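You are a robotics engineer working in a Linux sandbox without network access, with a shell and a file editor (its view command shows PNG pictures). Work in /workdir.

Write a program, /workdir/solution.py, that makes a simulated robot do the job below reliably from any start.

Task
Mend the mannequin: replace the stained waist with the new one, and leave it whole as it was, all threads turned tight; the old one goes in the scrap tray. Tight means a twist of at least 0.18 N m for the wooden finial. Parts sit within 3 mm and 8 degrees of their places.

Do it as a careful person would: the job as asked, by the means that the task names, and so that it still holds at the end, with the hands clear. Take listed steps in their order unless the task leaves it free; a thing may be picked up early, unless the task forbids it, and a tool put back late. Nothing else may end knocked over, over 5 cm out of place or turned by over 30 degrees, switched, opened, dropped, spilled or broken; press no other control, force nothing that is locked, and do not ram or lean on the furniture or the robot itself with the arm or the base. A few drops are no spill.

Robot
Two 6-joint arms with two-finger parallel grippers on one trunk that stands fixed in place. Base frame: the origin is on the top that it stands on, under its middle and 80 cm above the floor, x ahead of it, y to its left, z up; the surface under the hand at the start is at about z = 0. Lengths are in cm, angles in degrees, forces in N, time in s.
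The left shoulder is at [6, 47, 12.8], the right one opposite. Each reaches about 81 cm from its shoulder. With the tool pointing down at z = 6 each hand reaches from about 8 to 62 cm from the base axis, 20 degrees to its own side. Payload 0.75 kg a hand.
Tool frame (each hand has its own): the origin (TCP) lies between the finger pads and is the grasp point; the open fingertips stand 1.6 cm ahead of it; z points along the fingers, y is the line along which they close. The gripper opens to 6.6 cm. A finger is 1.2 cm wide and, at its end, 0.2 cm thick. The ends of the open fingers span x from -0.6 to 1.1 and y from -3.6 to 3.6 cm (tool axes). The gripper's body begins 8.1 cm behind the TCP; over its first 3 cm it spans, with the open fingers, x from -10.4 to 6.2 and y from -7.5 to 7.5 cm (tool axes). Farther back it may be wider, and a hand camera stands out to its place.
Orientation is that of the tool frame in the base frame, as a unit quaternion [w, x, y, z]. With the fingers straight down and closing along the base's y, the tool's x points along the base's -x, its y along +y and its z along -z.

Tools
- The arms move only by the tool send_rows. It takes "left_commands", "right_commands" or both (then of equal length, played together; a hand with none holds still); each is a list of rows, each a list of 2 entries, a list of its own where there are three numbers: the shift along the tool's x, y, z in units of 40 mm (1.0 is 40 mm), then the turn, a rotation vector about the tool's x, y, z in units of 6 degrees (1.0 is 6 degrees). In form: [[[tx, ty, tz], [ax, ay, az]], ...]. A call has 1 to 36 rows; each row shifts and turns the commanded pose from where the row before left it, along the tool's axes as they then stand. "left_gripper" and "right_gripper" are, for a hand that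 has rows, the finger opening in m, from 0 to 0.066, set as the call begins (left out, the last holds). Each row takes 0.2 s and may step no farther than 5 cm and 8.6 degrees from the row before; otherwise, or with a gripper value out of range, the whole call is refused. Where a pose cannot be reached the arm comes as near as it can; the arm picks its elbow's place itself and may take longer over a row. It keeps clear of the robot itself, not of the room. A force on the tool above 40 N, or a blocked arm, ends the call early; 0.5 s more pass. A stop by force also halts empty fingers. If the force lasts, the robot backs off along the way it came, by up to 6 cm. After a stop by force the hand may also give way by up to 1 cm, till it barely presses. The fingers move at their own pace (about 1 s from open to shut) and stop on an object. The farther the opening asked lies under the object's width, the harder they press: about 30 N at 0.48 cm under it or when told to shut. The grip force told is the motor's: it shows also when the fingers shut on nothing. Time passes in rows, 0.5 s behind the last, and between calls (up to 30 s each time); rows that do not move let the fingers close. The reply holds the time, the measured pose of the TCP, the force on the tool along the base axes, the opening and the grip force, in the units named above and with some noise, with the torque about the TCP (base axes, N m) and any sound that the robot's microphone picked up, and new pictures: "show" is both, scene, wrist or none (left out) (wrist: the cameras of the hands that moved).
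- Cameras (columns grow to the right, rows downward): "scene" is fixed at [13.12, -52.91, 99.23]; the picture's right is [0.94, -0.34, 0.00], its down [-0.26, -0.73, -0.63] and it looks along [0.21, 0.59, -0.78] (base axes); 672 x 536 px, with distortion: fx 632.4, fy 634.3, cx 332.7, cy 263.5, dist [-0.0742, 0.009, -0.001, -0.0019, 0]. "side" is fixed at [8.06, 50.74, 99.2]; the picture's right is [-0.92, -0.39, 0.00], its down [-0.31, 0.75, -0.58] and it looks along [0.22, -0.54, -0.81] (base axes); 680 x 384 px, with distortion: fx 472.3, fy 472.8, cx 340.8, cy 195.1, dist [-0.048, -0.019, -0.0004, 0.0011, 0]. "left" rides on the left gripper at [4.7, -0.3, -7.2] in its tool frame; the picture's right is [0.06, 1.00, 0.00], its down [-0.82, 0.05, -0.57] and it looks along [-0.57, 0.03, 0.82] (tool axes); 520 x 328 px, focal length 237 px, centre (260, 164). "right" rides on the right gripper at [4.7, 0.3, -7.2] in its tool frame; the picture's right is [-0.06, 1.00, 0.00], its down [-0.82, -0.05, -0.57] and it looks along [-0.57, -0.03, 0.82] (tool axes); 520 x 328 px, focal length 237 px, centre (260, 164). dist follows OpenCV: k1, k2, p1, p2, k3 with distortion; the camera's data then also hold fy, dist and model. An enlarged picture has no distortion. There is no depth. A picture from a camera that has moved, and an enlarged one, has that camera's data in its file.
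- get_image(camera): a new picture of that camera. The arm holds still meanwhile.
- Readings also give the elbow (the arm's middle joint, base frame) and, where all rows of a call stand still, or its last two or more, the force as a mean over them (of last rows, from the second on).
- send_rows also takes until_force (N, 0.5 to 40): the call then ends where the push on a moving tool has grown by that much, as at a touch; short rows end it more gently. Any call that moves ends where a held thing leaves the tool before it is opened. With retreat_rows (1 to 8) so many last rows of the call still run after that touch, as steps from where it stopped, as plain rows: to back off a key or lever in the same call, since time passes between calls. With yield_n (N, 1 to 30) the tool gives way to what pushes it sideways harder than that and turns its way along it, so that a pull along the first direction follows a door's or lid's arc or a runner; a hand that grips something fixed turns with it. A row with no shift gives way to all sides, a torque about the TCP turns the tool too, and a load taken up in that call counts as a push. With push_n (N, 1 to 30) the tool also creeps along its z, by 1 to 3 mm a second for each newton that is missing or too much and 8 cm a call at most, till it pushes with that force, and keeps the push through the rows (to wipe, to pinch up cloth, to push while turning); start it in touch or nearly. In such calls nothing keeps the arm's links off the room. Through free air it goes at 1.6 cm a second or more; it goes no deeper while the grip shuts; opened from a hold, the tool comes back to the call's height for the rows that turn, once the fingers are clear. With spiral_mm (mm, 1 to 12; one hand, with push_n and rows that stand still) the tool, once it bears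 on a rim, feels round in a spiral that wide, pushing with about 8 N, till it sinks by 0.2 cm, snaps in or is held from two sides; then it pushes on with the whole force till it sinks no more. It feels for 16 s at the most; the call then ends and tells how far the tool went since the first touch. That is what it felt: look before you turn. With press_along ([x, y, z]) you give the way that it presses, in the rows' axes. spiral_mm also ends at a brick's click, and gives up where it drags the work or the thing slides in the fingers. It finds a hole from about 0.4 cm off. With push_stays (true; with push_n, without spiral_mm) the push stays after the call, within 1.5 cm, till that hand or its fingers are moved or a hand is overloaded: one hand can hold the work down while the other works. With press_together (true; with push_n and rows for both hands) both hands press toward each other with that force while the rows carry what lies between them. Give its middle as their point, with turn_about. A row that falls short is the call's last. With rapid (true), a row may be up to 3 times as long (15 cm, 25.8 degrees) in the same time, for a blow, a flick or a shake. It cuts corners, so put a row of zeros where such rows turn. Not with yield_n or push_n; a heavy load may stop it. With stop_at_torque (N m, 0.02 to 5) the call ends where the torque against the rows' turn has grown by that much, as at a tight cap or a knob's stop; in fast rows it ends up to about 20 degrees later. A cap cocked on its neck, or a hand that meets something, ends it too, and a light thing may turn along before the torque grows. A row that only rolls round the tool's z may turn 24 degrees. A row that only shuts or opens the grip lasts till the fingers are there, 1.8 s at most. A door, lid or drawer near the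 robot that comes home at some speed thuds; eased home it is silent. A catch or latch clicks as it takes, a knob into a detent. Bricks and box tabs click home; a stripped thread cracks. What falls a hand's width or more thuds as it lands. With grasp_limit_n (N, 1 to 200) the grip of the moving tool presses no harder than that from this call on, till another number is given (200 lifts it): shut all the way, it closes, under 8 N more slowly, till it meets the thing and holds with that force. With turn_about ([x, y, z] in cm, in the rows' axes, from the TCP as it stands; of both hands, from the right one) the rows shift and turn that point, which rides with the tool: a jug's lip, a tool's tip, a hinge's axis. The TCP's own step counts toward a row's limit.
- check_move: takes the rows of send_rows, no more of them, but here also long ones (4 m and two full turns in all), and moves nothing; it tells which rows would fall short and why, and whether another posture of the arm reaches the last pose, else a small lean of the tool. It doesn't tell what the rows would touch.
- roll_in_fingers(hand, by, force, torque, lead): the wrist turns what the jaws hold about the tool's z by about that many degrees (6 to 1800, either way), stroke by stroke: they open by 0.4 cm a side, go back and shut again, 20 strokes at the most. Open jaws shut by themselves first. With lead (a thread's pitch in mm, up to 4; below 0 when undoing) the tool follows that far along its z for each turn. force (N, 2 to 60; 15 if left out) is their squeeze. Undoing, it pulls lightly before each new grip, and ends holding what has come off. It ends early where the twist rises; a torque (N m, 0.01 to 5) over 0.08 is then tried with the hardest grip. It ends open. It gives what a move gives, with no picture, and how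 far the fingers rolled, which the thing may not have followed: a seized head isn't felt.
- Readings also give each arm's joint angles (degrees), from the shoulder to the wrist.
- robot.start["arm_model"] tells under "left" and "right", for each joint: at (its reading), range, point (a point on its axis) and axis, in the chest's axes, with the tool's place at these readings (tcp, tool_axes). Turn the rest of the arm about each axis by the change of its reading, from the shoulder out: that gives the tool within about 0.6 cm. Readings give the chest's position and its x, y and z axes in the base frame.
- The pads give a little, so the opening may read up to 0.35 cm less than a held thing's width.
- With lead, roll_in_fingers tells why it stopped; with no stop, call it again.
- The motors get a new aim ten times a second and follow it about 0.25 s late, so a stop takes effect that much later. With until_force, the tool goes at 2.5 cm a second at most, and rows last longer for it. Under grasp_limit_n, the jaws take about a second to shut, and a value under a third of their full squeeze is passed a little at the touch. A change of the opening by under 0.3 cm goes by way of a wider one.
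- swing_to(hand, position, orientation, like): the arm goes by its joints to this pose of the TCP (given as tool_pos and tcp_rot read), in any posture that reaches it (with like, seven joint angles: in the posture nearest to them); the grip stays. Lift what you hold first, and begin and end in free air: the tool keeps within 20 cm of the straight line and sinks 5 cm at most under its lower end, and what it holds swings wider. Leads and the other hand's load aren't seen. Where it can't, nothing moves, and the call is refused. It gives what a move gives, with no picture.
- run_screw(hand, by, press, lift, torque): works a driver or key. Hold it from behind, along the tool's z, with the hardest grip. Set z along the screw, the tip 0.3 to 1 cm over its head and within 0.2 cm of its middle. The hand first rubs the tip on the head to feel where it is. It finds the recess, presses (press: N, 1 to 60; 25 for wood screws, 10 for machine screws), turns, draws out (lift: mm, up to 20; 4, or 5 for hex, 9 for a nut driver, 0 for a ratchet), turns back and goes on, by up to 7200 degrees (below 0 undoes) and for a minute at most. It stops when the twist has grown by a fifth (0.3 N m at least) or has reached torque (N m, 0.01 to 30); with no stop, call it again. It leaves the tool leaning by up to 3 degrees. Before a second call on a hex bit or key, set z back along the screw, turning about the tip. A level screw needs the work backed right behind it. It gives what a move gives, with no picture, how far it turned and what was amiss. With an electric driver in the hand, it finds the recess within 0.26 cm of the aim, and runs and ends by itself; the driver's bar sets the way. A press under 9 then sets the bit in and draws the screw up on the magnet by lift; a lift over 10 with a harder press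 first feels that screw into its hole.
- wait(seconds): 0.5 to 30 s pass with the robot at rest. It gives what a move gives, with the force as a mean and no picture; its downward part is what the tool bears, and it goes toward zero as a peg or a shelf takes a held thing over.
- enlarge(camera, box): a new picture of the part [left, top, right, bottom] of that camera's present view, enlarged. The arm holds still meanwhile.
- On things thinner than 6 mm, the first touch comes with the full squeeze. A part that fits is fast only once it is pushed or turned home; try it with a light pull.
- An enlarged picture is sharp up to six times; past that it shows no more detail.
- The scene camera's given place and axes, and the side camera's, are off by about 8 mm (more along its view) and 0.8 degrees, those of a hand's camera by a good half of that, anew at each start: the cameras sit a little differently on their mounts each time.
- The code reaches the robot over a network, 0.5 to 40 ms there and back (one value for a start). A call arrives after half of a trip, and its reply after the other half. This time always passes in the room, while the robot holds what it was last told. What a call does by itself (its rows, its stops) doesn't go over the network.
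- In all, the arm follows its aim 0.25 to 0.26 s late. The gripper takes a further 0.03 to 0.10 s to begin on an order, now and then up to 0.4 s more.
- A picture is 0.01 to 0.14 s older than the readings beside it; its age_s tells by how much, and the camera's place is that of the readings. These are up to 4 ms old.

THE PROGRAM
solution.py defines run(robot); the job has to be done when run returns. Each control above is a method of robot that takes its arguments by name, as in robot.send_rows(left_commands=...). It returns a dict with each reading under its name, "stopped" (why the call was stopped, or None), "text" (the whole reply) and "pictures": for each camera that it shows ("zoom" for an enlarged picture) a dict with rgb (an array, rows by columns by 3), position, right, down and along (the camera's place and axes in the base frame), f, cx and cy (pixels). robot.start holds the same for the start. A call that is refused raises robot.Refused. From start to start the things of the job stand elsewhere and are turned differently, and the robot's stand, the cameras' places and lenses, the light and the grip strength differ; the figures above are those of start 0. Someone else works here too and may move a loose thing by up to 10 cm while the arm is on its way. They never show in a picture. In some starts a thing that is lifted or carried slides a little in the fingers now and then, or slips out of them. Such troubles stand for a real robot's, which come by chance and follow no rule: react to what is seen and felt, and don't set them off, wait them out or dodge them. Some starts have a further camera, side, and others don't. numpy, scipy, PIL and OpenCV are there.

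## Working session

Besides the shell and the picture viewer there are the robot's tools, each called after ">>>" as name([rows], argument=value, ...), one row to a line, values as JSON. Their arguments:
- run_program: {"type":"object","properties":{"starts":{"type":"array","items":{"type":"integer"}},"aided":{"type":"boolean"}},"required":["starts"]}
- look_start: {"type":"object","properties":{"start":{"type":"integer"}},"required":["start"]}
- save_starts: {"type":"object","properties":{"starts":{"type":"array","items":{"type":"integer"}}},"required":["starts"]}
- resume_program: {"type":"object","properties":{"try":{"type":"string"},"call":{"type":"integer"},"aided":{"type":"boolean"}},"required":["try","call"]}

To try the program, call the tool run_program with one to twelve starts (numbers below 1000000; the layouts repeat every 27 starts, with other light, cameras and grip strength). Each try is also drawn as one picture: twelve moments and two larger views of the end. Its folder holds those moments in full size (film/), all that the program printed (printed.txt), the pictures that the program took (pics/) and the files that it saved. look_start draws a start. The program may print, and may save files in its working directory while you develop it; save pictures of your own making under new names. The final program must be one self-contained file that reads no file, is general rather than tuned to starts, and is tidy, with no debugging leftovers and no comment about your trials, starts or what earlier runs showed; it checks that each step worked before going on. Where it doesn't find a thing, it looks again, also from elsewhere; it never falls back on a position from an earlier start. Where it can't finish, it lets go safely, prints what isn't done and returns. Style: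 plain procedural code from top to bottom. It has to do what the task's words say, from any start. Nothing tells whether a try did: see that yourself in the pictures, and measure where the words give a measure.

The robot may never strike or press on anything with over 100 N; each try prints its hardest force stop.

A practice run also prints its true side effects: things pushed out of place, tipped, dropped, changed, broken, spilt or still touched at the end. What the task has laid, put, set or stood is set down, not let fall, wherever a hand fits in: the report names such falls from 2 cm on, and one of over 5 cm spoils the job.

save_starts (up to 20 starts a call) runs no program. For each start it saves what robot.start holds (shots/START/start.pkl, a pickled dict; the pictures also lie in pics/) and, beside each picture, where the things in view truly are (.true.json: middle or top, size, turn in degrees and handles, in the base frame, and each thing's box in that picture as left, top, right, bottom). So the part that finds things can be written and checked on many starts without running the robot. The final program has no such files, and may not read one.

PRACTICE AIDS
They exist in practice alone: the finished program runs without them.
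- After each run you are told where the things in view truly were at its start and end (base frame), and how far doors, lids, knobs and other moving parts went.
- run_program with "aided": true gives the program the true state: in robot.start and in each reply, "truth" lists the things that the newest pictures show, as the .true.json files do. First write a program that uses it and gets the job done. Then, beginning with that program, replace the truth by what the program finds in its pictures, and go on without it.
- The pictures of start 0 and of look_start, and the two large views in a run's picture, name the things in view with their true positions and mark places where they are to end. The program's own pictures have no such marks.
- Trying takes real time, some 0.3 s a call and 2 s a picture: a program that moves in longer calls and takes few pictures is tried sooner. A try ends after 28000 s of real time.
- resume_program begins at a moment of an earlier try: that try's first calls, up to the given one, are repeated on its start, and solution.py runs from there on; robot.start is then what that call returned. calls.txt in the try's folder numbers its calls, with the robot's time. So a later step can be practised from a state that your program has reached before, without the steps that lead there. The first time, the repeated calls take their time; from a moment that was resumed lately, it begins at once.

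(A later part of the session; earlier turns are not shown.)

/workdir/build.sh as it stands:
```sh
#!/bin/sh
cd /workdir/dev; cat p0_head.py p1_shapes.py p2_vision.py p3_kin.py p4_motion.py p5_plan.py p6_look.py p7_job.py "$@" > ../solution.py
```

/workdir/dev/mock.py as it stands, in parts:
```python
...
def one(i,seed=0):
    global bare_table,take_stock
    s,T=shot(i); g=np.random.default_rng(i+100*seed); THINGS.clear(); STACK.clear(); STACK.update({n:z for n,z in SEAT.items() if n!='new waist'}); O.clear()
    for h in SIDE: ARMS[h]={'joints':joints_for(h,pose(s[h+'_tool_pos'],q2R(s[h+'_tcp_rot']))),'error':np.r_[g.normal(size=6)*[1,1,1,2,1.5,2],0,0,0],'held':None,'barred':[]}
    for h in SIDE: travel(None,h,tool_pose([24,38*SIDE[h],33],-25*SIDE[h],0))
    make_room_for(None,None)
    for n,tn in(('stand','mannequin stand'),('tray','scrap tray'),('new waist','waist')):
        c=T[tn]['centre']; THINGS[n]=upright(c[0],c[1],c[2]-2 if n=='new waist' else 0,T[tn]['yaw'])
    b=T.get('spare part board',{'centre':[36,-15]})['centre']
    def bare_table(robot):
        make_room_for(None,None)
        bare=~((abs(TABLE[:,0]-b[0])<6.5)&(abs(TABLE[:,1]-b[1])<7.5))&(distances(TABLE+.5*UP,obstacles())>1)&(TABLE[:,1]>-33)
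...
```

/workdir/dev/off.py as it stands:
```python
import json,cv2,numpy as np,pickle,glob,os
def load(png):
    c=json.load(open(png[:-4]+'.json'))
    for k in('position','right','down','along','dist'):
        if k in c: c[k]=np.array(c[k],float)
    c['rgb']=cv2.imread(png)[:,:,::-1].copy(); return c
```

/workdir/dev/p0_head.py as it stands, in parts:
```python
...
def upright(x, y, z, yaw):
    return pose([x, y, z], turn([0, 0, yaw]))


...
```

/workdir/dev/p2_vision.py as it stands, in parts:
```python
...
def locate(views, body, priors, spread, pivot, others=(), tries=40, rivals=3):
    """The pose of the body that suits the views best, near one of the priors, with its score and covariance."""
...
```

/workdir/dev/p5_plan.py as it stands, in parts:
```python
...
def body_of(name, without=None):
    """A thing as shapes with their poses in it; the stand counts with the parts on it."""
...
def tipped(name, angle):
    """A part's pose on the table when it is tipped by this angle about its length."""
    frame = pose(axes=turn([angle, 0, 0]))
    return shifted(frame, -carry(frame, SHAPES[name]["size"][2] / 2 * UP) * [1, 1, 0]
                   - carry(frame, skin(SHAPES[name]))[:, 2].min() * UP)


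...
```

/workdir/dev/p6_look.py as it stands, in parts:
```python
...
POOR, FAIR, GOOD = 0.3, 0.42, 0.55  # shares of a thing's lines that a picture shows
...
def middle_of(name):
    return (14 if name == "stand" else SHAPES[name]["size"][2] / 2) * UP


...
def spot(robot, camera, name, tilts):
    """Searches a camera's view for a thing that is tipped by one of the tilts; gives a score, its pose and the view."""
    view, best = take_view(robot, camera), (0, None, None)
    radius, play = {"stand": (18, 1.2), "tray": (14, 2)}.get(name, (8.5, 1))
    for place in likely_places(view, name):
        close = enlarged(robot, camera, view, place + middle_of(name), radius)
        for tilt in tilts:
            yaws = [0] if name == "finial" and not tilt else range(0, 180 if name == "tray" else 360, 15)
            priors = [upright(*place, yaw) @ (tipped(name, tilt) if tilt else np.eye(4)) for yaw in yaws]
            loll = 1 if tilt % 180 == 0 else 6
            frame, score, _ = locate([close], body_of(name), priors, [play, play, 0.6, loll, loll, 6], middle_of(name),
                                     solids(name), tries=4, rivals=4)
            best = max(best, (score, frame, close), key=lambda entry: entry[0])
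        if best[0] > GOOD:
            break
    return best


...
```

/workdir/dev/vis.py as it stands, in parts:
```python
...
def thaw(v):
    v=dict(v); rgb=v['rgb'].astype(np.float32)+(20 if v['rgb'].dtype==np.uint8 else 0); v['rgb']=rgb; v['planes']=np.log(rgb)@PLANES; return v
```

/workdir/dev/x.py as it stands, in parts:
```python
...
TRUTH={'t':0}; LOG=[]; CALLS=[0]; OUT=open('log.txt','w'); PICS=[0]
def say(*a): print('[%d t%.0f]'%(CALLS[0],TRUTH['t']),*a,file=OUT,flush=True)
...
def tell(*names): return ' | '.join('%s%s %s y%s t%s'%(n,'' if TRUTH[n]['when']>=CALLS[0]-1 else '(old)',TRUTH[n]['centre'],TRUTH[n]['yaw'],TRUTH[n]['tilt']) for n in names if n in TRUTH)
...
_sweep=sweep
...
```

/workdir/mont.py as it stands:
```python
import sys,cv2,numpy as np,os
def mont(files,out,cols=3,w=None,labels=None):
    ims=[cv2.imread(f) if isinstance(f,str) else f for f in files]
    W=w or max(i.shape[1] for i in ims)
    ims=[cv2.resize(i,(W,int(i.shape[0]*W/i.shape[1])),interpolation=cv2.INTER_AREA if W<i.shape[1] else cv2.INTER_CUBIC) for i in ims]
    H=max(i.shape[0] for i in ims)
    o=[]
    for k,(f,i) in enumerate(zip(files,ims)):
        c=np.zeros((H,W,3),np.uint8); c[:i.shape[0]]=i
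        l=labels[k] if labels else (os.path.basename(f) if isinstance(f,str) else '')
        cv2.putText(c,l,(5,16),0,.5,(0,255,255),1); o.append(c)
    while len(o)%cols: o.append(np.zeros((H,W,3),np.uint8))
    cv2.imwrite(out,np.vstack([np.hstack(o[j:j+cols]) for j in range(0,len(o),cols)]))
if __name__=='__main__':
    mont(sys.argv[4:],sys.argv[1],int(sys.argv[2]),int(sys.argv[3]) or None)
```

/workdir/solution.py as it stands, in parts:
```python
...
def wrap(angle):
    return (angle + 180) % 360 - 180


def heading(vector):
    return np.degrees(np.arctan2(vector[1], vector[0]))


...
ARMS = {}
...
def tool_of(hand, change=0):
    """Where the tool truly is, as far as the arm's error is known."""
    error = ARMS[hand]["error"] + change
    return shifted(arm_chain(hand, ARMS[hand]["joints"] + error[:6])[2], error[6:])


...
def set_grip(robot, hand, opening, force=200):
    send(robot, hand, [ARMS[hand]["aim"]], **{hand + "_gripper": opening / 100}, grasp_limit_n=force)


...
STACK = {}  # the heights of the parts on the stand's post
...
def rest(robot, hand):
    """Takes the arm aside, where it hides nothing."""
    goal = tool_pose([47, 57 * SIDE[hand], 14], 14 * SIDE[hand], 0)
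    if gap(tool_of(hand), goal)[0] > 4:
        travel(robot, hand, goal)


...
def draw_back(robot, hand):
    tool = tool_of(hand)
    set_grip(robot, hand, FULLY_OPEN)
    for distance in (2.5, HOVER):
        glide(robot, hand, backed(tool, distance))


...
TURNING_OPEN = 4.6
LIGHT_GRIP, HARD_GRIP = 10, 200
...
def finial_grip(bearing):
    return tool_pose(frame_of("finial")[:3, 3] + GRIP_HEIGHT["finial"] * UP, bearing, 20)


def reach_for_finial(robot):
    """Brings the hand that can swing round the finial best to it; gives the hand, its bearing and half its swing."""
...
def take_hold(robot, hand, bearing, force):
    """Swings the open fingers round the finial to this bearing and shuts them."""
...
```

```bash
cd /workdir; sed -i "s/'held':None,'barred':\[\]}/'held':None,'barred':[],'opening':5}/" dev/mock.py; (timeout 550 python3 dev/mock.py 0 14 > /tmp/m1.txt 2>&1 &) ; timeout 550 python3 dev/mock.py 14 27 > /tmp/m2.txt 2>&1; sleep 8; cat /tmp/m1.txt /tmp/m2.txt | cut -c1-330
```

```text
0 2434 3s nec:l45(23,29)@48,2 sho:l45(16,29)@18,10 bus:r58(26,18)@48,-10 fin@19,-16 sta:l58(25,24)@36,18 new:r45(30,30)@22,-26 new:r58(19,25) bus:r32(27,26) sho:l45(29,16) nec:l45(29,23) fin:r20(27,27)
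1 2745 4s nec:l45(23,29)@20,12 sho:r45(16,29)@50,-22 bus:l45(28,30)@18,26 fin@19,-24 sta:r58(25,19)@46,4 sta:l45(30,30)@36,18 new:r12(24,14)@44,0 new:r58(14,25) bus:l45(30,28) sho:r45(29,16) nec:l45(29,23) fin:r20(27,27)
2 2293 3s nec:l45(23,29)@48,2 sho:l45(16,29)@18,10 bus:r45(28,30)@50,-26 fin@19,-16 sta:l58(25,24)@36,18 new:r58(16,25) bus:r45(30,28) sho:l45(29,16) nec:l45(29,23) fin:r20(27,27)
3 2528 4s nec:l45(23,29)@18,10 sho:r45(16,29)@50,-14 bus:l45(28,30)@18,22 fin@24,-23 sta:r58(25,9)@48,4 sta:l45(30,30)@34,17 new:r58(7,25) bus:l45(30,28) sho:r45(29,16) nec:l45(29,23) fin:r20(27,27)
4 2570 4s nec:r45(23,29)@18,-10 sho:r45(16,29)@48,-4 bus:r45(28,30)@22,-24 fin@19,24 sta:l58(14,15)@36,28 new:l32(27,22)@50,8 new:r58(14,24) bus:r45(30,28) sho:r45(29,16) nec:r45(29,23) fin:l20(27,27)
5 2490 3s nec:l45(23,29)@20,14 sho:r45(16,29)@22,-22 bus:l45(28,30)@50,6 fin@18,-8 sta:l58(25,16)@36,23 new:r12(24,24)@50,-26 new:r58(24,25) bus:l45(30,28) sho:r45(29,16) nec:l45(29,23) fin:l20(19,14)
6 2388 3s nec:r45(23,29)@48,-10 sho:r45(16,29)@50,-26 bus:l45(28,30)@18,22 fin@19,7 sta:l58(25,22)@36,18 new:r58(24,25) bus:l45(30,28) sho:r45(29,16) nec:r45(29,23) fin:r20(25,27)
7 2326 3s nec:r45(23,29)@48,-6 sho:r45(16,29)@50,-22 bus:l45(28,30)@50,8 fin@17,10 sta:l58(25,16)@36,23 new:r58(19,25) bus:l45(30,28) sho:r45(29,16) nec:r45(29,23) fin:l20(27,14)
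8 2563 4s nec:l32(21,24)@46,-4 sho:r45(16,28)@50,-20 bus:l45(28,30)@18,24 fin@20,9 sta:l58(23,24)@36,18 new:r45(23,30)@18,-26 new:r58(16,25) bus:l45(30,28) sho:r45(28,16) nec:l32(24,21) fin:r20(15,27)
9 2357 3s nec:l45(23,29)@18,12 sho:r32(16,27)@50,0 bus:r45(28,30)@48,-24 fin@22,-22 sta:l58(20,24)@34,17 new:r58(23,18) bus:r45(30,28) sho:r45(24,16) nec:l45(29,23) fin:r20(27,27)
10 2492 3s nec:l45(23,29)@18,16 sho:r45(16,29)@18,-10 bus:r45(28,30)@50,-6 fin@48,8 sta:l58(25,15)@36,28 new:r32(27,27)@24,-26 new:r58(22,25) bus:r45(30,28) sho:r45(29,16) nec:l45(29,23) fin:l20(20,27)
11 2531 4s nec:r45(23,29)@22,-14 sho:r45(16,29)@48,-12 bus:r45(28,30)@18,-26 fin@20,21 sta:r58(25,24)@38,-6 sta:l32(8,21)@36,23 new:r58(10,25) bus:r45(30,28) sho:r45(29,16) nec:r45(29,23) fin:l20(27,27)
12 2377 3s nec:l45(23,29)@18,14 sho:r45(16,29)@50,-12 bus:l45(28,26)@18,28 fin@46,3 sta:l58(25,17)@36,23 new:r58(6,25) bus:l45(26,28) sho:r45(29,16) nec:l45(29,23) fin:l20(25,17)
13 2384 3s nec:r45(23,29)@36,0 sho:r45(16,29)@22,-12 bus:l45(28,30)@48,8 fin@17,26 sta:l58(21,15)@36,28 new:r58(15,8) bus:l45(30,28) sho:r45(29,16) nec:r45(29,23) fin:l20(26,27)
14 2455 3s nec:l45(23,29)@48,2 sho:r45(16,29)@18,-26 bus:r45(28,30)@50,-24 fin@47,-9 sta:l58(25,24)@35,17 new:r32(13,25)@18,-12 new:r58(24,25) bus:r45(30,28) sho:r45(29,16) nec:l45(29,23) fin:r20(27,27)
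15 2355 3s nec:l45(23,29)@18,14 sho:r45(16,29)@50,-20 bus:r45(28,29)@50,0 fin@22,-19 sta:l58(21,24)@36,18 new:r58(24,13) bus:r45(29,28) sho:r45(29,16) nec:l45(29,23) fin:r20(27,27)
16 2366 3s nec:r45(23,27)@46,-8 sho:r45(16,29)@50,-24 bus:l45(28,30)@18,22 fin@18,7 sta:l58(25,22)@36,18 new:r58(14,25) bus:l45(30,28) sho:r45(29,16) nec:r45(27,23) fin:r20(22,27)
17 2259 3s nec:r45(23,29)@48,-10 sho:l45(16,29)@18,12 bus:l45(28,30)@50,2 fin@19,-16 sta:l58(25,24)@36,17 new:r58(27,25) bus:l45(30,28) sho:l45(29,16) nec:r45(29,23) fin:r20(27,27)
18 2755 4s nec:r45(23,29)@22,-12 sho:l45(16,29)@18,24 bus:r45(28,30)@18,-26 fin@38,3 sta:r58(25,10)@44,10 sta:l32(27,27)@36,23 new:r12(24,24)@48,-18 new:r58(24,25) bus:r45(30,28) sho:l45(29,16) nec:r45(29,23) fin:l20(19,27)
19 2574 4s nec:l45(23,29)@18,10 sho:r45(16,29)@50,-26 bus:l45(28,30)@18,24 fin@22,-24 sta:l58(25,24)@36,18 new:l45(22,20)@50,32 new:l58(24,25) bus:l45(30,28) sho:r45(29,16) nec:l45(29,23) fin:r20(27,27)
20 2544 3s nec:r45(23,29)@48,-10 sho:r45(16,29)@50,-26 bus:l45(28,30)@18,22 fin@19,7 sta:l58(25,22)@36,18 new:r12(24,18)@18,-26 new:r58(16,25) bus:l45(30,28) sho:r45(29,16) nec:r45(29,23) fin:r20(25,27)
21 2495 3s nec:r45(23,29)@48,-10 sho:r45(16,29)@48,-26 bus:l45(28,30)@18,22 fin@19,7 sta:l58(25,22)@36,18 new:r12(24,24)@18,-14 new:r58(24,25) bus:l45(30,28) sho:r45(29,16) nec:r45(29,23) fin:r20(25,27)
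22 2379 3s nec:l45(23,29)@18,12 sho:r45(16,29)@50,-20 bus:l45(28,29)@18,26 fin@20,-20 sta:l58(18,24)@36,18 new:r58(17,21) bus:l45(29,28) sho:r45(29,16) nec:l45(29,23) fin:r20(27,27)
23 2357 3s nec:r45(23,29)@48,-6 sho:r45(16,29)@50,-22 bus:l45(28,30)@50,8 fin@17,10 sta:l58(25,16)@36,23 new:r58(24,25) bus:l45(30,28) sho:r45(29,16) nec:r45(29,23) fin:l20(27,14)
24 2382 3s nec:r45(23,29)@48,-10 sho:r45(16,29)@50,-26 bus:l45(28,30)@18,22 fin@19,7 sta:l58(25,22)@36,18 new:r58(12,25) bus:l45(30,28) sho:r45(29,16) nec:r45(29,23) fin:r20(25,27)
25 2434 3s nec:r45(23,28)@40,8 sho:r45(16,29)@18,-12 bus:r45(28,30)@24,-26 fin@17,24 sta:l58(22,15)@36,28 new:r58(21,14) bus:r45(30,28) sho:r45(29,16) nec:r45(28,23) fin:l20(26,27)
26 2408 3s nec:r45(23,29)@22,-14 sho:r45(16,29)@50,-6 bus:r45(28,30)@50,-22 fin@20,19 sta:l58(24,15)@36,28 new:l58(9,24) bus:r45(30,28) sho:r45(29,16) nec:r45(29,23) fin:l20(27,27)
```

```bash
cd /workdir; ls runs | tail -40 | tr '\n' ' '; cat > dev/f2.py <<'E'
exec(open('/workdir/dev/vis.py').read())
import time
for r in sys.argv[1:]:
    d=pickle.load(open(f'/workdir/runs/{r}/log.pkl','rb'))
    for i,e in enumerate(d['log']):
        if e['tag'] not in('spot','find') or e['name'] in('stand','tray'): continue
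        name=e['name']; v=thaw(e['view']); place=e['priors'][0][:3,3]*[1,1,0]
        tilts={"finial": [0, 90], "shoulder": [0, 108, -108, 180]}.get(name, [0, 94, -94, 180]); o=[]; t=time.time()
        for tilt in tilts:
            yaws = [0] if name == "finial" and not tilt else range(0, 360, 15)
            priors = [upright(*place, yaw) @ (tipped(name, tilt) if tilt else np.eye(4)) for yaw in yaws]
            loll = 1 if tilt % 180 == 0 else 6
            frame, score, _ = locate([v], body_of(name), priors, [1,1, 0.6, loll, loll, 6], middle_of(name), e['others'], tries=4, rivals=4)
            o.append('%d:%.2f'%(tilt,score))
        T=e['truth'].get(name,{})
        print(r,i,e['who'],name,'was %.2f'%e['score'],*o,'%.1fs'%(time.time()-t),place[:2],T.get('centre'),T.get('tilt'),flush=True)
E
ls runs | grep -E '^01[5-8]' | tr '\n' ' ' > /tmp/rl; cat /tmp/rl
```

```text
012_start5 013_start0 013_start1 013_start11 013_start5 014_start10 014_start12 014_start6 014_start7 014_start8 014_start9 015_start12 015_start13 015_start7 015_start8 016_start12 017_start100 017_start101 017_start102 017_start103 017_start104 017_start105 017_start106 017_start107 017_start108 017_start109 017_start110 017_start111 018_start107 018_start108 018_start109 018_start112 018_start113 018_start114 018_start115 018_start116 018_start117 018_start118 018_start119 018_start120 015_start12 015_start13 015_start7 015_start8 016_start12 017_start100 017_start101 017_start102 017_start103 017_start104 017_start105 017_start106 017_start107 017_start108 017_start109 017_start110 017_start111 018_start107 018_start108 018_start109 018_start112 018_start113 018_start114 018_start115 018_start116 018_start117 018_start118 018_start119 018_start120 
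```

```bash
cd /workdir; (timeout 560 python3 dev/f2.py 018_start107 018_start108 018_start109 018_start112 018_start113 018_start114 017_start106 > /tmp/a1.txt 2>&1 &); timeout 560 python3 dev/f2.py 018_start115 018_start116 018_start117 018_start118 018_start119 018_start120 017_start107 017_start108 017_start109 > /tmp/a2.txt 2>&1; sleep 20; cat /tmp/a1.txt /tmp/a2.txt | cut -c1-200
```

```text
018_start107 10 scene new waist was 0.75 0:0.75 94:0.17 -94:0.16 180:0.34 3.4s [40. 10.] [38.8, 8.6, 2.0] 0
018_start107 75 scene bust was 0.77 0:0.77 94:0.37 -94:0.34 180:0.38 2.9s [ 32. -32.] [32.1, -32.6, 2.5] 0
018_start107 93 scene shoulder was 0.69 0:0.69 108:0.37 -108:0.38 180:0.24 2.9s [49. -3.] [47.4, -4.9, 1.4] 0
018_start108 10 scene new waist was 0.26 0:0.26 94:0.26 -94:0.25 180:0.22 3.2s [ 55. -17.] [48.0, -23.3, 2.0] 0
018_start108 11 scene new waist was 0.20 0:0.20 94:0.22 -94:0.21 180:0.19 3.4s [ 31. -23.] [48.0, -23.3, 2.0] 0
018_start108 12 side new waist was 0.83 0:0.83 94:0.32 -94:0.33 180:0.48 2.4s [ 47. -22.] [48.0, -23.3, 2.0] 0
018_start109 10 scene new waist was 0.84 0:0.84 94:0.20 -94:0.19 180:0.36 3.2s [40. -9.] [39.3, -7.9, 2.0] 0
018_start112 10 scene new waist was 0.75 0:0.75 94:0.18 -94:0.19 180:0.32 3.0s [38. 16.] [39.9, 12.0, 2.0] 0
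018_start113 10 scene new waist was 0.80 0:0.80 94:0.21 -94:0.14 180:0.38 3.1s [ 48. -15.] [48.8, -14.9, 2.0] 0
018_start113 84 scene bust was 0.59 0:0.59 94:0.22 -94:0.31 180:0.28 3.2s [45. 12.] [46.4, 12.1, 2.5] 0
018_start114 10 scene new waist was 0.81 0:0.81 94:0.27 -94:0.30 180:0.39 3.1s [ 22. -17.] [21.6, -17.3, 2.0] 0
017_start106 10 scene new waist was 0.71 0:0.71 94:0.18 -94:0.20 180:0.30 3.1s [47. -5.] [46.8, -3.6, 2.0] 0
018_start115 13 scene new waist was 0.83 0:0.83 94:0.24 -94:0.23 180:0.38 3.4s [ 25. -13.] [23.4, -12.1, 2.0] 0
018_start116 10 scene new waist was 0.74 0:0.74 94:0.19 -94:0.15 180:0.29 3.0s [ 25. -21.] [25.9, -21.4, 2.0] 0
018_start117 11 scene new waist was 0.83 0:0.83 94:0.22 -94:0.21 180:0.40 2.8s [40. -8.] [37.1, -12.0, 2.0] 0
018_start118 10 scene new waist was 0.79 0:0.79 94:0.24 -94:0.22 180:0.36 3.1s [ 34. -20.] [34.8, -17.3, 2.9] 0
018_start118 100 scene finial was 0.63 0:0.63 90:0.53 0.7s [44. -5.] [43.0, -2.0, 1.7] 0
018_start119 13 scene new waist was 0.79 0:0.79 94:0.25 -94:0.27 180:0.35 3.1s [41.  4.] [41.0, 3.6, 2.0] 0
018_start120 11 scene new waist was 0.83 0:0.83 94:0.18 -94:0.17 180:0.34 3.1s [ 22. -22.] [21.9, -20.7, 2.0] 0
017_start107 10 scene new waist was 0.76 0:0.76 94:0.17 -94:0.16 180:0.34 3.1s [40. 10.] [38.8, 8.6, 2.0] 0
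017_start108 10 scene new waist was 0.15 0:0.15 94:0.22 -94:0.21 180:0.19 3.3s [ 29. -23.] [48.0, -23.3, 2.0] 0
017_start108 11 scene new waist was 0.24 0:0.24 94:0.35 -94:0.28 180:0.23 3.2s [ 15. -15.] [48.0, -23.3, 2.0] 0
017_start108 12 scene new waist was 0.13 0:0.13 94:0.20 -94:0.14 180:0.18 3.1s [ 55. -20.] [48.0, -23.3, 2.0] 0
017_start108 13 scene new waist was 0.21 0:0.21 94:0.25 -94:0.25 180:0.23 3.0s [19. -6.] [48.0, -23.3, 2.0] 0
017_start108 14 side new waist was 0.83 0:0.83 94:0.34 -94:0.32 180:0.48 2.3s [ 47. -22.] [48.0, -23.3, 2.0] 0
017_start108 41 scene new waist was 0.18 0:0.18 94:0.27 -94:0.22 180:0.24 3.3s [19. -5.] [48.0, -23.3, 2.0] 0
017_start108 42 scene new waist was 0.22 0:0.22 94:0.35 -94:0.36 180:0.23 3.5s [ 15. -15.] [48.0, -23.3, 2.0] 0
017_start108 43 scene new waist was 0.16 0:0.16 94:0.20 -94:0.18 180:0.20 3.3s [ 28. -23.] [48.0, -23.3, 2.0] 0
017_start108 44 scene new waist was 0.27 0:0.27 94:0.27 -94:0.27 180:0.26 3.2s [ 55. -16.] [48.0, -23.3, 2.0] 0
017_start108 45 side new waist was 0.82 0:0.82 94:0.34 -94:0.33 180:0.48 2.4s [ 47. -22.] [48.0, -23.3, 2.0] 0
017_start108 52 scene new waist was 0.23 0:0.23 94:0.36 -94:0.25 180:0.23 3.2s [18. -5.] [48.0, -23.3, 2.0] 0
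017_start108 53 scene new waist was 0.23 0:0.23 94:0.36 -94:0.28 180:0.21 3.4s [ 15. -15.] [48.0, -23.3, 2.0] 0
017_start108 54 scene new waist was 0.13 0:0.13 94:0.20 -94:0.13 180:0.17 3.2s [ 55. -20.] [48.0, -23.3, 2.0] 0
017_start108 55 scene new waist was 0.15 0:0.15 94:0.18 -94:0.17 180:0.14 3.5s [ 28. -22.] [48.0, -23.3, 2.0] 0
017_start108 56 side new waist was 0.82 0:0.82 94:0.34 -94:0.31 180:0.48 2.5s [ 47. -22.] [48.0, -23.3, 2.0] 0
017_start108 65 scene new waist was 0.17 0:0.26 94:0.41 -94:0.25 180:0.32 2.8s [43. 22.] [48.0, -23.3, 2.0] 0
017_start108 66 scene new waist was 0.19 0:0.23 94:0.28 -94:0.19 180:0.21 3.0s [47. 30.] [48.0, -23.3, 2.0] 0
017_start108 67 scene new waist was 0.23 0:0.23 94:0.30 -94:0.33 180:0.22 3.4s [ 16. -15.] [48.0, -23.3, 2.0] 0
017_start108 68 scene new waist was 0.16 0:0.16 94:0.21 -94:0.18 180:0.17 3.2s [ 55. -19.] [48.0, -23.3, 2.0] 0
017_start108 69 side new waist was 0.83 0:0.83 94:0.34 -94:0.32 180:0.47 2.4s [ 47. -22.] [48.0, -23.3, 2.0] 0
017_start109 10 scene new waist was 0.84 0:0.84 94:0.20 -94:0.20 180:0.36 3.2s [40. -9.] [39.3, -7.9, 2.0] 0
```

```bash
cd /workdir; cat dev/tight.py; python3 dev/tight.py 018 | cut -c1-260; ls runs/018_start119; grep -n -E "sweep|stroke|measure_height" runs/018_start119/log.txt | tail -22 | cut -c1-220
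```

```text
import sys,re,glob
for d in sorted(glob.glob('runs/%s_*'%sys.argv[1])):
    L=open(d+'/log.txt').read().split('\n'); i=[k for k,l in enumerate(L) if 'STEP put_on finial' in l]
    if not i: continue
    out=[];yaw=None;sw=None;cur=[]
    for l in L[i[0]:]:
        m=re.search(r'sweep (-?\d+) t6 (\S+) Tz (\S+)',l)
        if m: sw=m.groups()
        m=re.search(r'stroke (\w+) -> \((\w+), (\d+)',l)
        if m: cur.append('%s%s%s(%s)'%('H' if m[3]=='200' else 's',sw[0][1:],'!' if m[2]=='True' else '',sw[2])); hand=m[1]
        m=re.search(r'measure_height \w+ finial -> \(np.float64\((\S+)\).*?\] y(\S+) t.*stand.*y(\S+) t',l)
        if m:
            y=float(m[2])-float(m[3])
            if cur: out.append(' '.join(cur)+' =%d° h%s'%((yaw-y+20)%360-20,m[1]))
            yaw=y;cur=[]
    pecks=sum('glide thread_on z29.9' in l for l in L[i[0]:])
    print(d[5:],hand[0],'pecks',pecks,'|',' | '.join(out[-5:]))
018_start107 l pecks 2 | H39(0.26) =20° h0.07 | H4!(-0.33) =1° h0.04 | H39(0.17) =11° h0.05 | H16!(-0.19) =0° h0.06 | H17!(-0.2) =1° h0.06
018_start108 r pecks 1 | s129(0.12) s131(0.14) =253° h0.1 | s130(0.14) s131(0.15) =245° h0.03 | s130(0.21) s23!(-0.05) =131° h0.07 | H32!(-0.3) =22° h0.02 | H2!(-0.24) =3° h0.0
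018_start109 r pecks 1 | s130(0.06) s129(0.11) =255° h0.15 | s130(0.18) s33!(-0.11) =123° h0.04 | H39(0.18) =27° h0.11 | H11!(-0.27) =1° h0.07 | H12!(-0.28) =1° h0.08
018_start112 l pecks 0 | s128(0.08) s129(0.13) =252° h0.23 | s130(0.15) s130(0.1) =253° h0.16 | s129(0.22) s44!(-0.11) =144° h0.02 | H34!(-0.25) =31° h0.12 | H3!(-0.08) =0° h0.03
018_start113 l pecks 1 | s119(0.13) s119(0.13) =216° h0.16 | s119(0.0) s120(0.13) =204° h0.11 | s120(0.27) s43!(-0.05) =2° h0.05 | H4!(-0.21) =3° h0.05 | H4!(-0.31) =2° h0.06
018_start114 r pecks 0 | s129(0.11) s130(0.11) =250° h0.11 | s130(0.05) s130(0.11) =253° h0.08 | s131(0.2) s23!(-0.2) =126° h0.12 | H31!(-0.28) =17° h0.04 | H2!(-0.2) =3° h-0.02
018_start115 r pecks 1 | 
018_start116 r pecks 1 | s128(0.08) s129(0.1) =252° h0.12 | s128(0.11) s129(0.12) =252° h0.05 | s130(0.23) s53!(-0.15) =130° h0.05 | H14!(-0.24) =7° h0.05 | H15!(-0.26) =2° h0.05
018_start117 r pecks 2 | s130(0.09) s131(0.15) =258° h0.01 | s130(0.24) s23!(-0.09) =100° h0.04 | H39(0.38) =26° h-0.02 | H3!(-0.25) =0° h0.08 | H2!(-0.25) =1° h0.1
018_start118 l pecks 1 | s129(0.1) s130(-0.01) =253° h0.21 | s130(0.14) s130(0.14) =251° h0.13 | s129(0.07) s17!(-0.08) =127° h0.04 | H23!(-0.23) =21° h0.03 | H35!(-0.23) =12° h0.05
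018_start119 l pecks 0 | s130(0.14) s130(0.12) =253° h0.14 | s130(0.18) s131(0.21) =144° h0.11 | s18!(-0.08) =4° h-0.02 | H5!(-0.22) =0° h0.02 | H6!(-0.28) =0° h0.02
018_start120 l pecks 3 | s129(0.14) s130(0.16) =253° h0.18 | s129(0.1) s129(0.02) =254° h0.12 | s130(0.2) s17!(-0.11) =131° h0.08 | H30!(-0.2) =25° h-0.0 | H2!(-0.15) =2° h0.01
calls.txt
film
film.png
log.pkl
log.txt
pics
printed.txt
solution.py
st0.pkl
st157.pkl
st191.pkl
st223.pkl
st256.pkl
st32.pkl
st332.pkl
st387.pkl
st436.pkl
st481.pkl
st523.pkl
st667.pkl
613:[637 t1275]       sweep -130 t6 -0.06 Tz 0.12 F [-5.1  9.5 -5.9] g 2.83 rise -0.28 [ 0.01 -0.01 -0.35]
614:[638 t1276] stroke left -> (False, 10, -130)
617:[639 t1276]    #141 measure_height left finial 0.80 [-0.   -0.03 -0.06] [ 0. -0. -0.] 0.1s finial [22.0, 4.3, 26.5] y-48.0 t0
618:[639 t1276] measure_height left finial -> (np.float64(0.14), 'finial [22.0, 4.3, 26.5] y-48.0 t0 | stand [22.0, 4.3, 13.0] y-64.0 t0')
620:[642 t1290]       sweep -130 t6 -0.07 Tz 0.18 F [-6.6  9.  -6.2] g 2.74 rise -0.14 [-0.01 -0.04 -0.23]
621:[643 t1291] stroke left -> (False, 10, -130)
623:[646 t1304]       sweep -131 t6 -0.13 Tz 0.21 F [-4.6  8.6 -5. ] g 2.82 rise -0.30 [ 0.07  0.03 -0.27]
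624:[647 t1305] stroke left -> (False, 10, -130)
627:[648 t1305]    #144 measure_height left finial 0.80 [-0.02 -0.03 -0.04] [ 0. -0. -0.] 0.1s finial [22.0, 4.3, 26.5] y168.0 t0
628:[648 t1305] measure_height left finial -> (np.float64(0.11), 'finial [22.0, 4.3, 26.5] y168.0 t0 | stand [22.0, 4.3, 13.0] y-64.0 t0')
631:[651 t1315]       sweep -18 t6 0.04 Tz -0.08 F [0.2 1.5 0.1] g 2.76 rise -0.29 [-0.15  0.06  0.06]
632:[652 t1316] stroke left -> (True, 10, -130)
634:[653 t1316]    #146 measure_height left finial 0.79 [-0.02 -0.06 -0.13] [ 0.3 -0.1 -0. ] 0.2s finial [22.0, 4.3, 26.5] y164.0 t0
635:[653 t1316] measure_height left finial -> (np.float64(-0.02), 'finial [22.0, 4.3, 26.5] y164.0 t0 | stand [22.0, 4.3, 13.0] y-64.0 t0')
639:[657 t1323]       sweep -5 t6 0.12 Tz -0.22 F [-0.2  1.4 -0.4] g 2.66 rise -0.34 [-0.07 -0.04 -0.13]
640:[658 t1324] stroke left -> (True, 200, -40)
642:[659 t1324]    #148 measure_height left finial 0.75 [-0.06 -0.06  0.04] [ 0.2 -0.2 -0. ] 0.2s finial [22.0, 4.3, 26.5] y164.0 t0
643:[659 t1324] measure_height left finial -> (np.float64(0.02), 'finial [22.0, 4.3, 26.5] y164.0 t0 | stand [22.0, 4.3, 13.0] y-64.0 t0')
647:[662 t1328]       sweep -6 t6 0.16 Tz -0.28 F [ 0.3 -1.3  3.1] g 2.72 rise -0.05 [-0.02 -0.06  0.18]
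648:[663 t1329] stroke left -> (True, 200, -40)
650:[664 t1329]    #150 measure_height left finial 0.77 [-0.06 -0.06  0.01] [ 0.3 -0.2 -0. ] 0.2s finial [22.0, 4.3, 26.5] y164.0 t0
651:[664 t1329] measure_height left finial -> (np.float64(0.02), 'finial [22.0, 4.3, 26.5] y164.0 t0 | stand [22.0, 4.3, 13.0] y-64.0 t0')
```

```bash
cd /workdir; python3 - <<'E'
s=open('dev/p6_look.py').read()
s=s.replace("best = max(best, (score, frame, close), key=lambda entry: entry[0])\n        if best[0] > GOOD:","best = max(best, (score - (0.06 if tilt else 0), frame, close), key=lambda entry: entry[0])\n        if best[0] > GOOD:")
open('dev/p6_look.py','w').write(s)
E
cat > dev/probe.py <<'E'

def probe(robot):
    say('FINAL',tell('stand','hip','new waist','bust','shoulder','neck','finial','stained waist','tray'))
    hand,middle,half=reach_for_finial(robot); A=ARMS[hand]; base=[]
    for hard in (0,1):
        b=middle+16
        if hard: take_hold(robot,hand,b,HARD_GRIP)
        else: set_grip(robot,hand,TURNING_OPEN); _sweep(robot,hand,middle,b)
        rise=tool_of(hand)[2,3]-finial_grip(b)[2,3]-.1; o=[]
        for k in range(16):
            if _sweep(robot,hand,b-2*k,b-2*k-2,7,rise,learn=False): break
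            if not hard: base.append(A['torque'][2]); continue
            Tz=A['torque'][2]-base[k]; robot.get_image(camera=hand); y=TRUTH['finial']['yaw']-TRUTH['stand']['yaw']
            if k==0: y0=y; s0=TRUTH['stand']['yaw']
            o.append('%.2f/%d/%d'%(Tz,wrap(y0-y),wrap(b-heading(tool_of(hand)[:3,2]))))
            if Tz>.42 or wrap(y0-y)>12 or abs(TRUTH['stand']['yaw']-s0)>1: break
    say('PROBE base',np.array(base),'\nPROBE',*o)
    draw_back(robot,hand); rest(robot,hand)
_run0=_run
def _run(robot):
    _run0(robot)
    if STACK.get('finial',99)<25.1 and 'new waist' in STACK: robot.get_image(camera='scene'); probe(robot)
E
./build.sh x.py probe.py; python3 -c "import ast;ast.parse(open('solution.py').read())"; grep -n "0.06 if tilt" solution.py; for d in runs/018_*; do echo $d $(grep -E "measure_height \w+ finial" $d/log.txt | sed -n '1p;$p' | sed -E 's/.*finial \[[^]]*\] y([-0-9.]+) .*stand.*y([-0-9.]+) t.*/\1 \2/' | awk '{printf "%d ", ($1-$2+720)%360}'); done
```

```text
1133:            best = max(best, (score - (0.06 if tilt else 0), frame, close), key=lambda entry: entry[0])
runs/018_start107 0 68
runs/018_start108 0 170
runs/018_start109 0 177
runs/018_start112 0 289
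runs/018_start113 0 48
runs/018_start114 0 313
runs/018_start115 0 50
runs/018_start116 0 190
runs/018_start117 0 180
runs/018_start118 0 17
runs/018_start119 0 228
runs/018_start120 0 127
```

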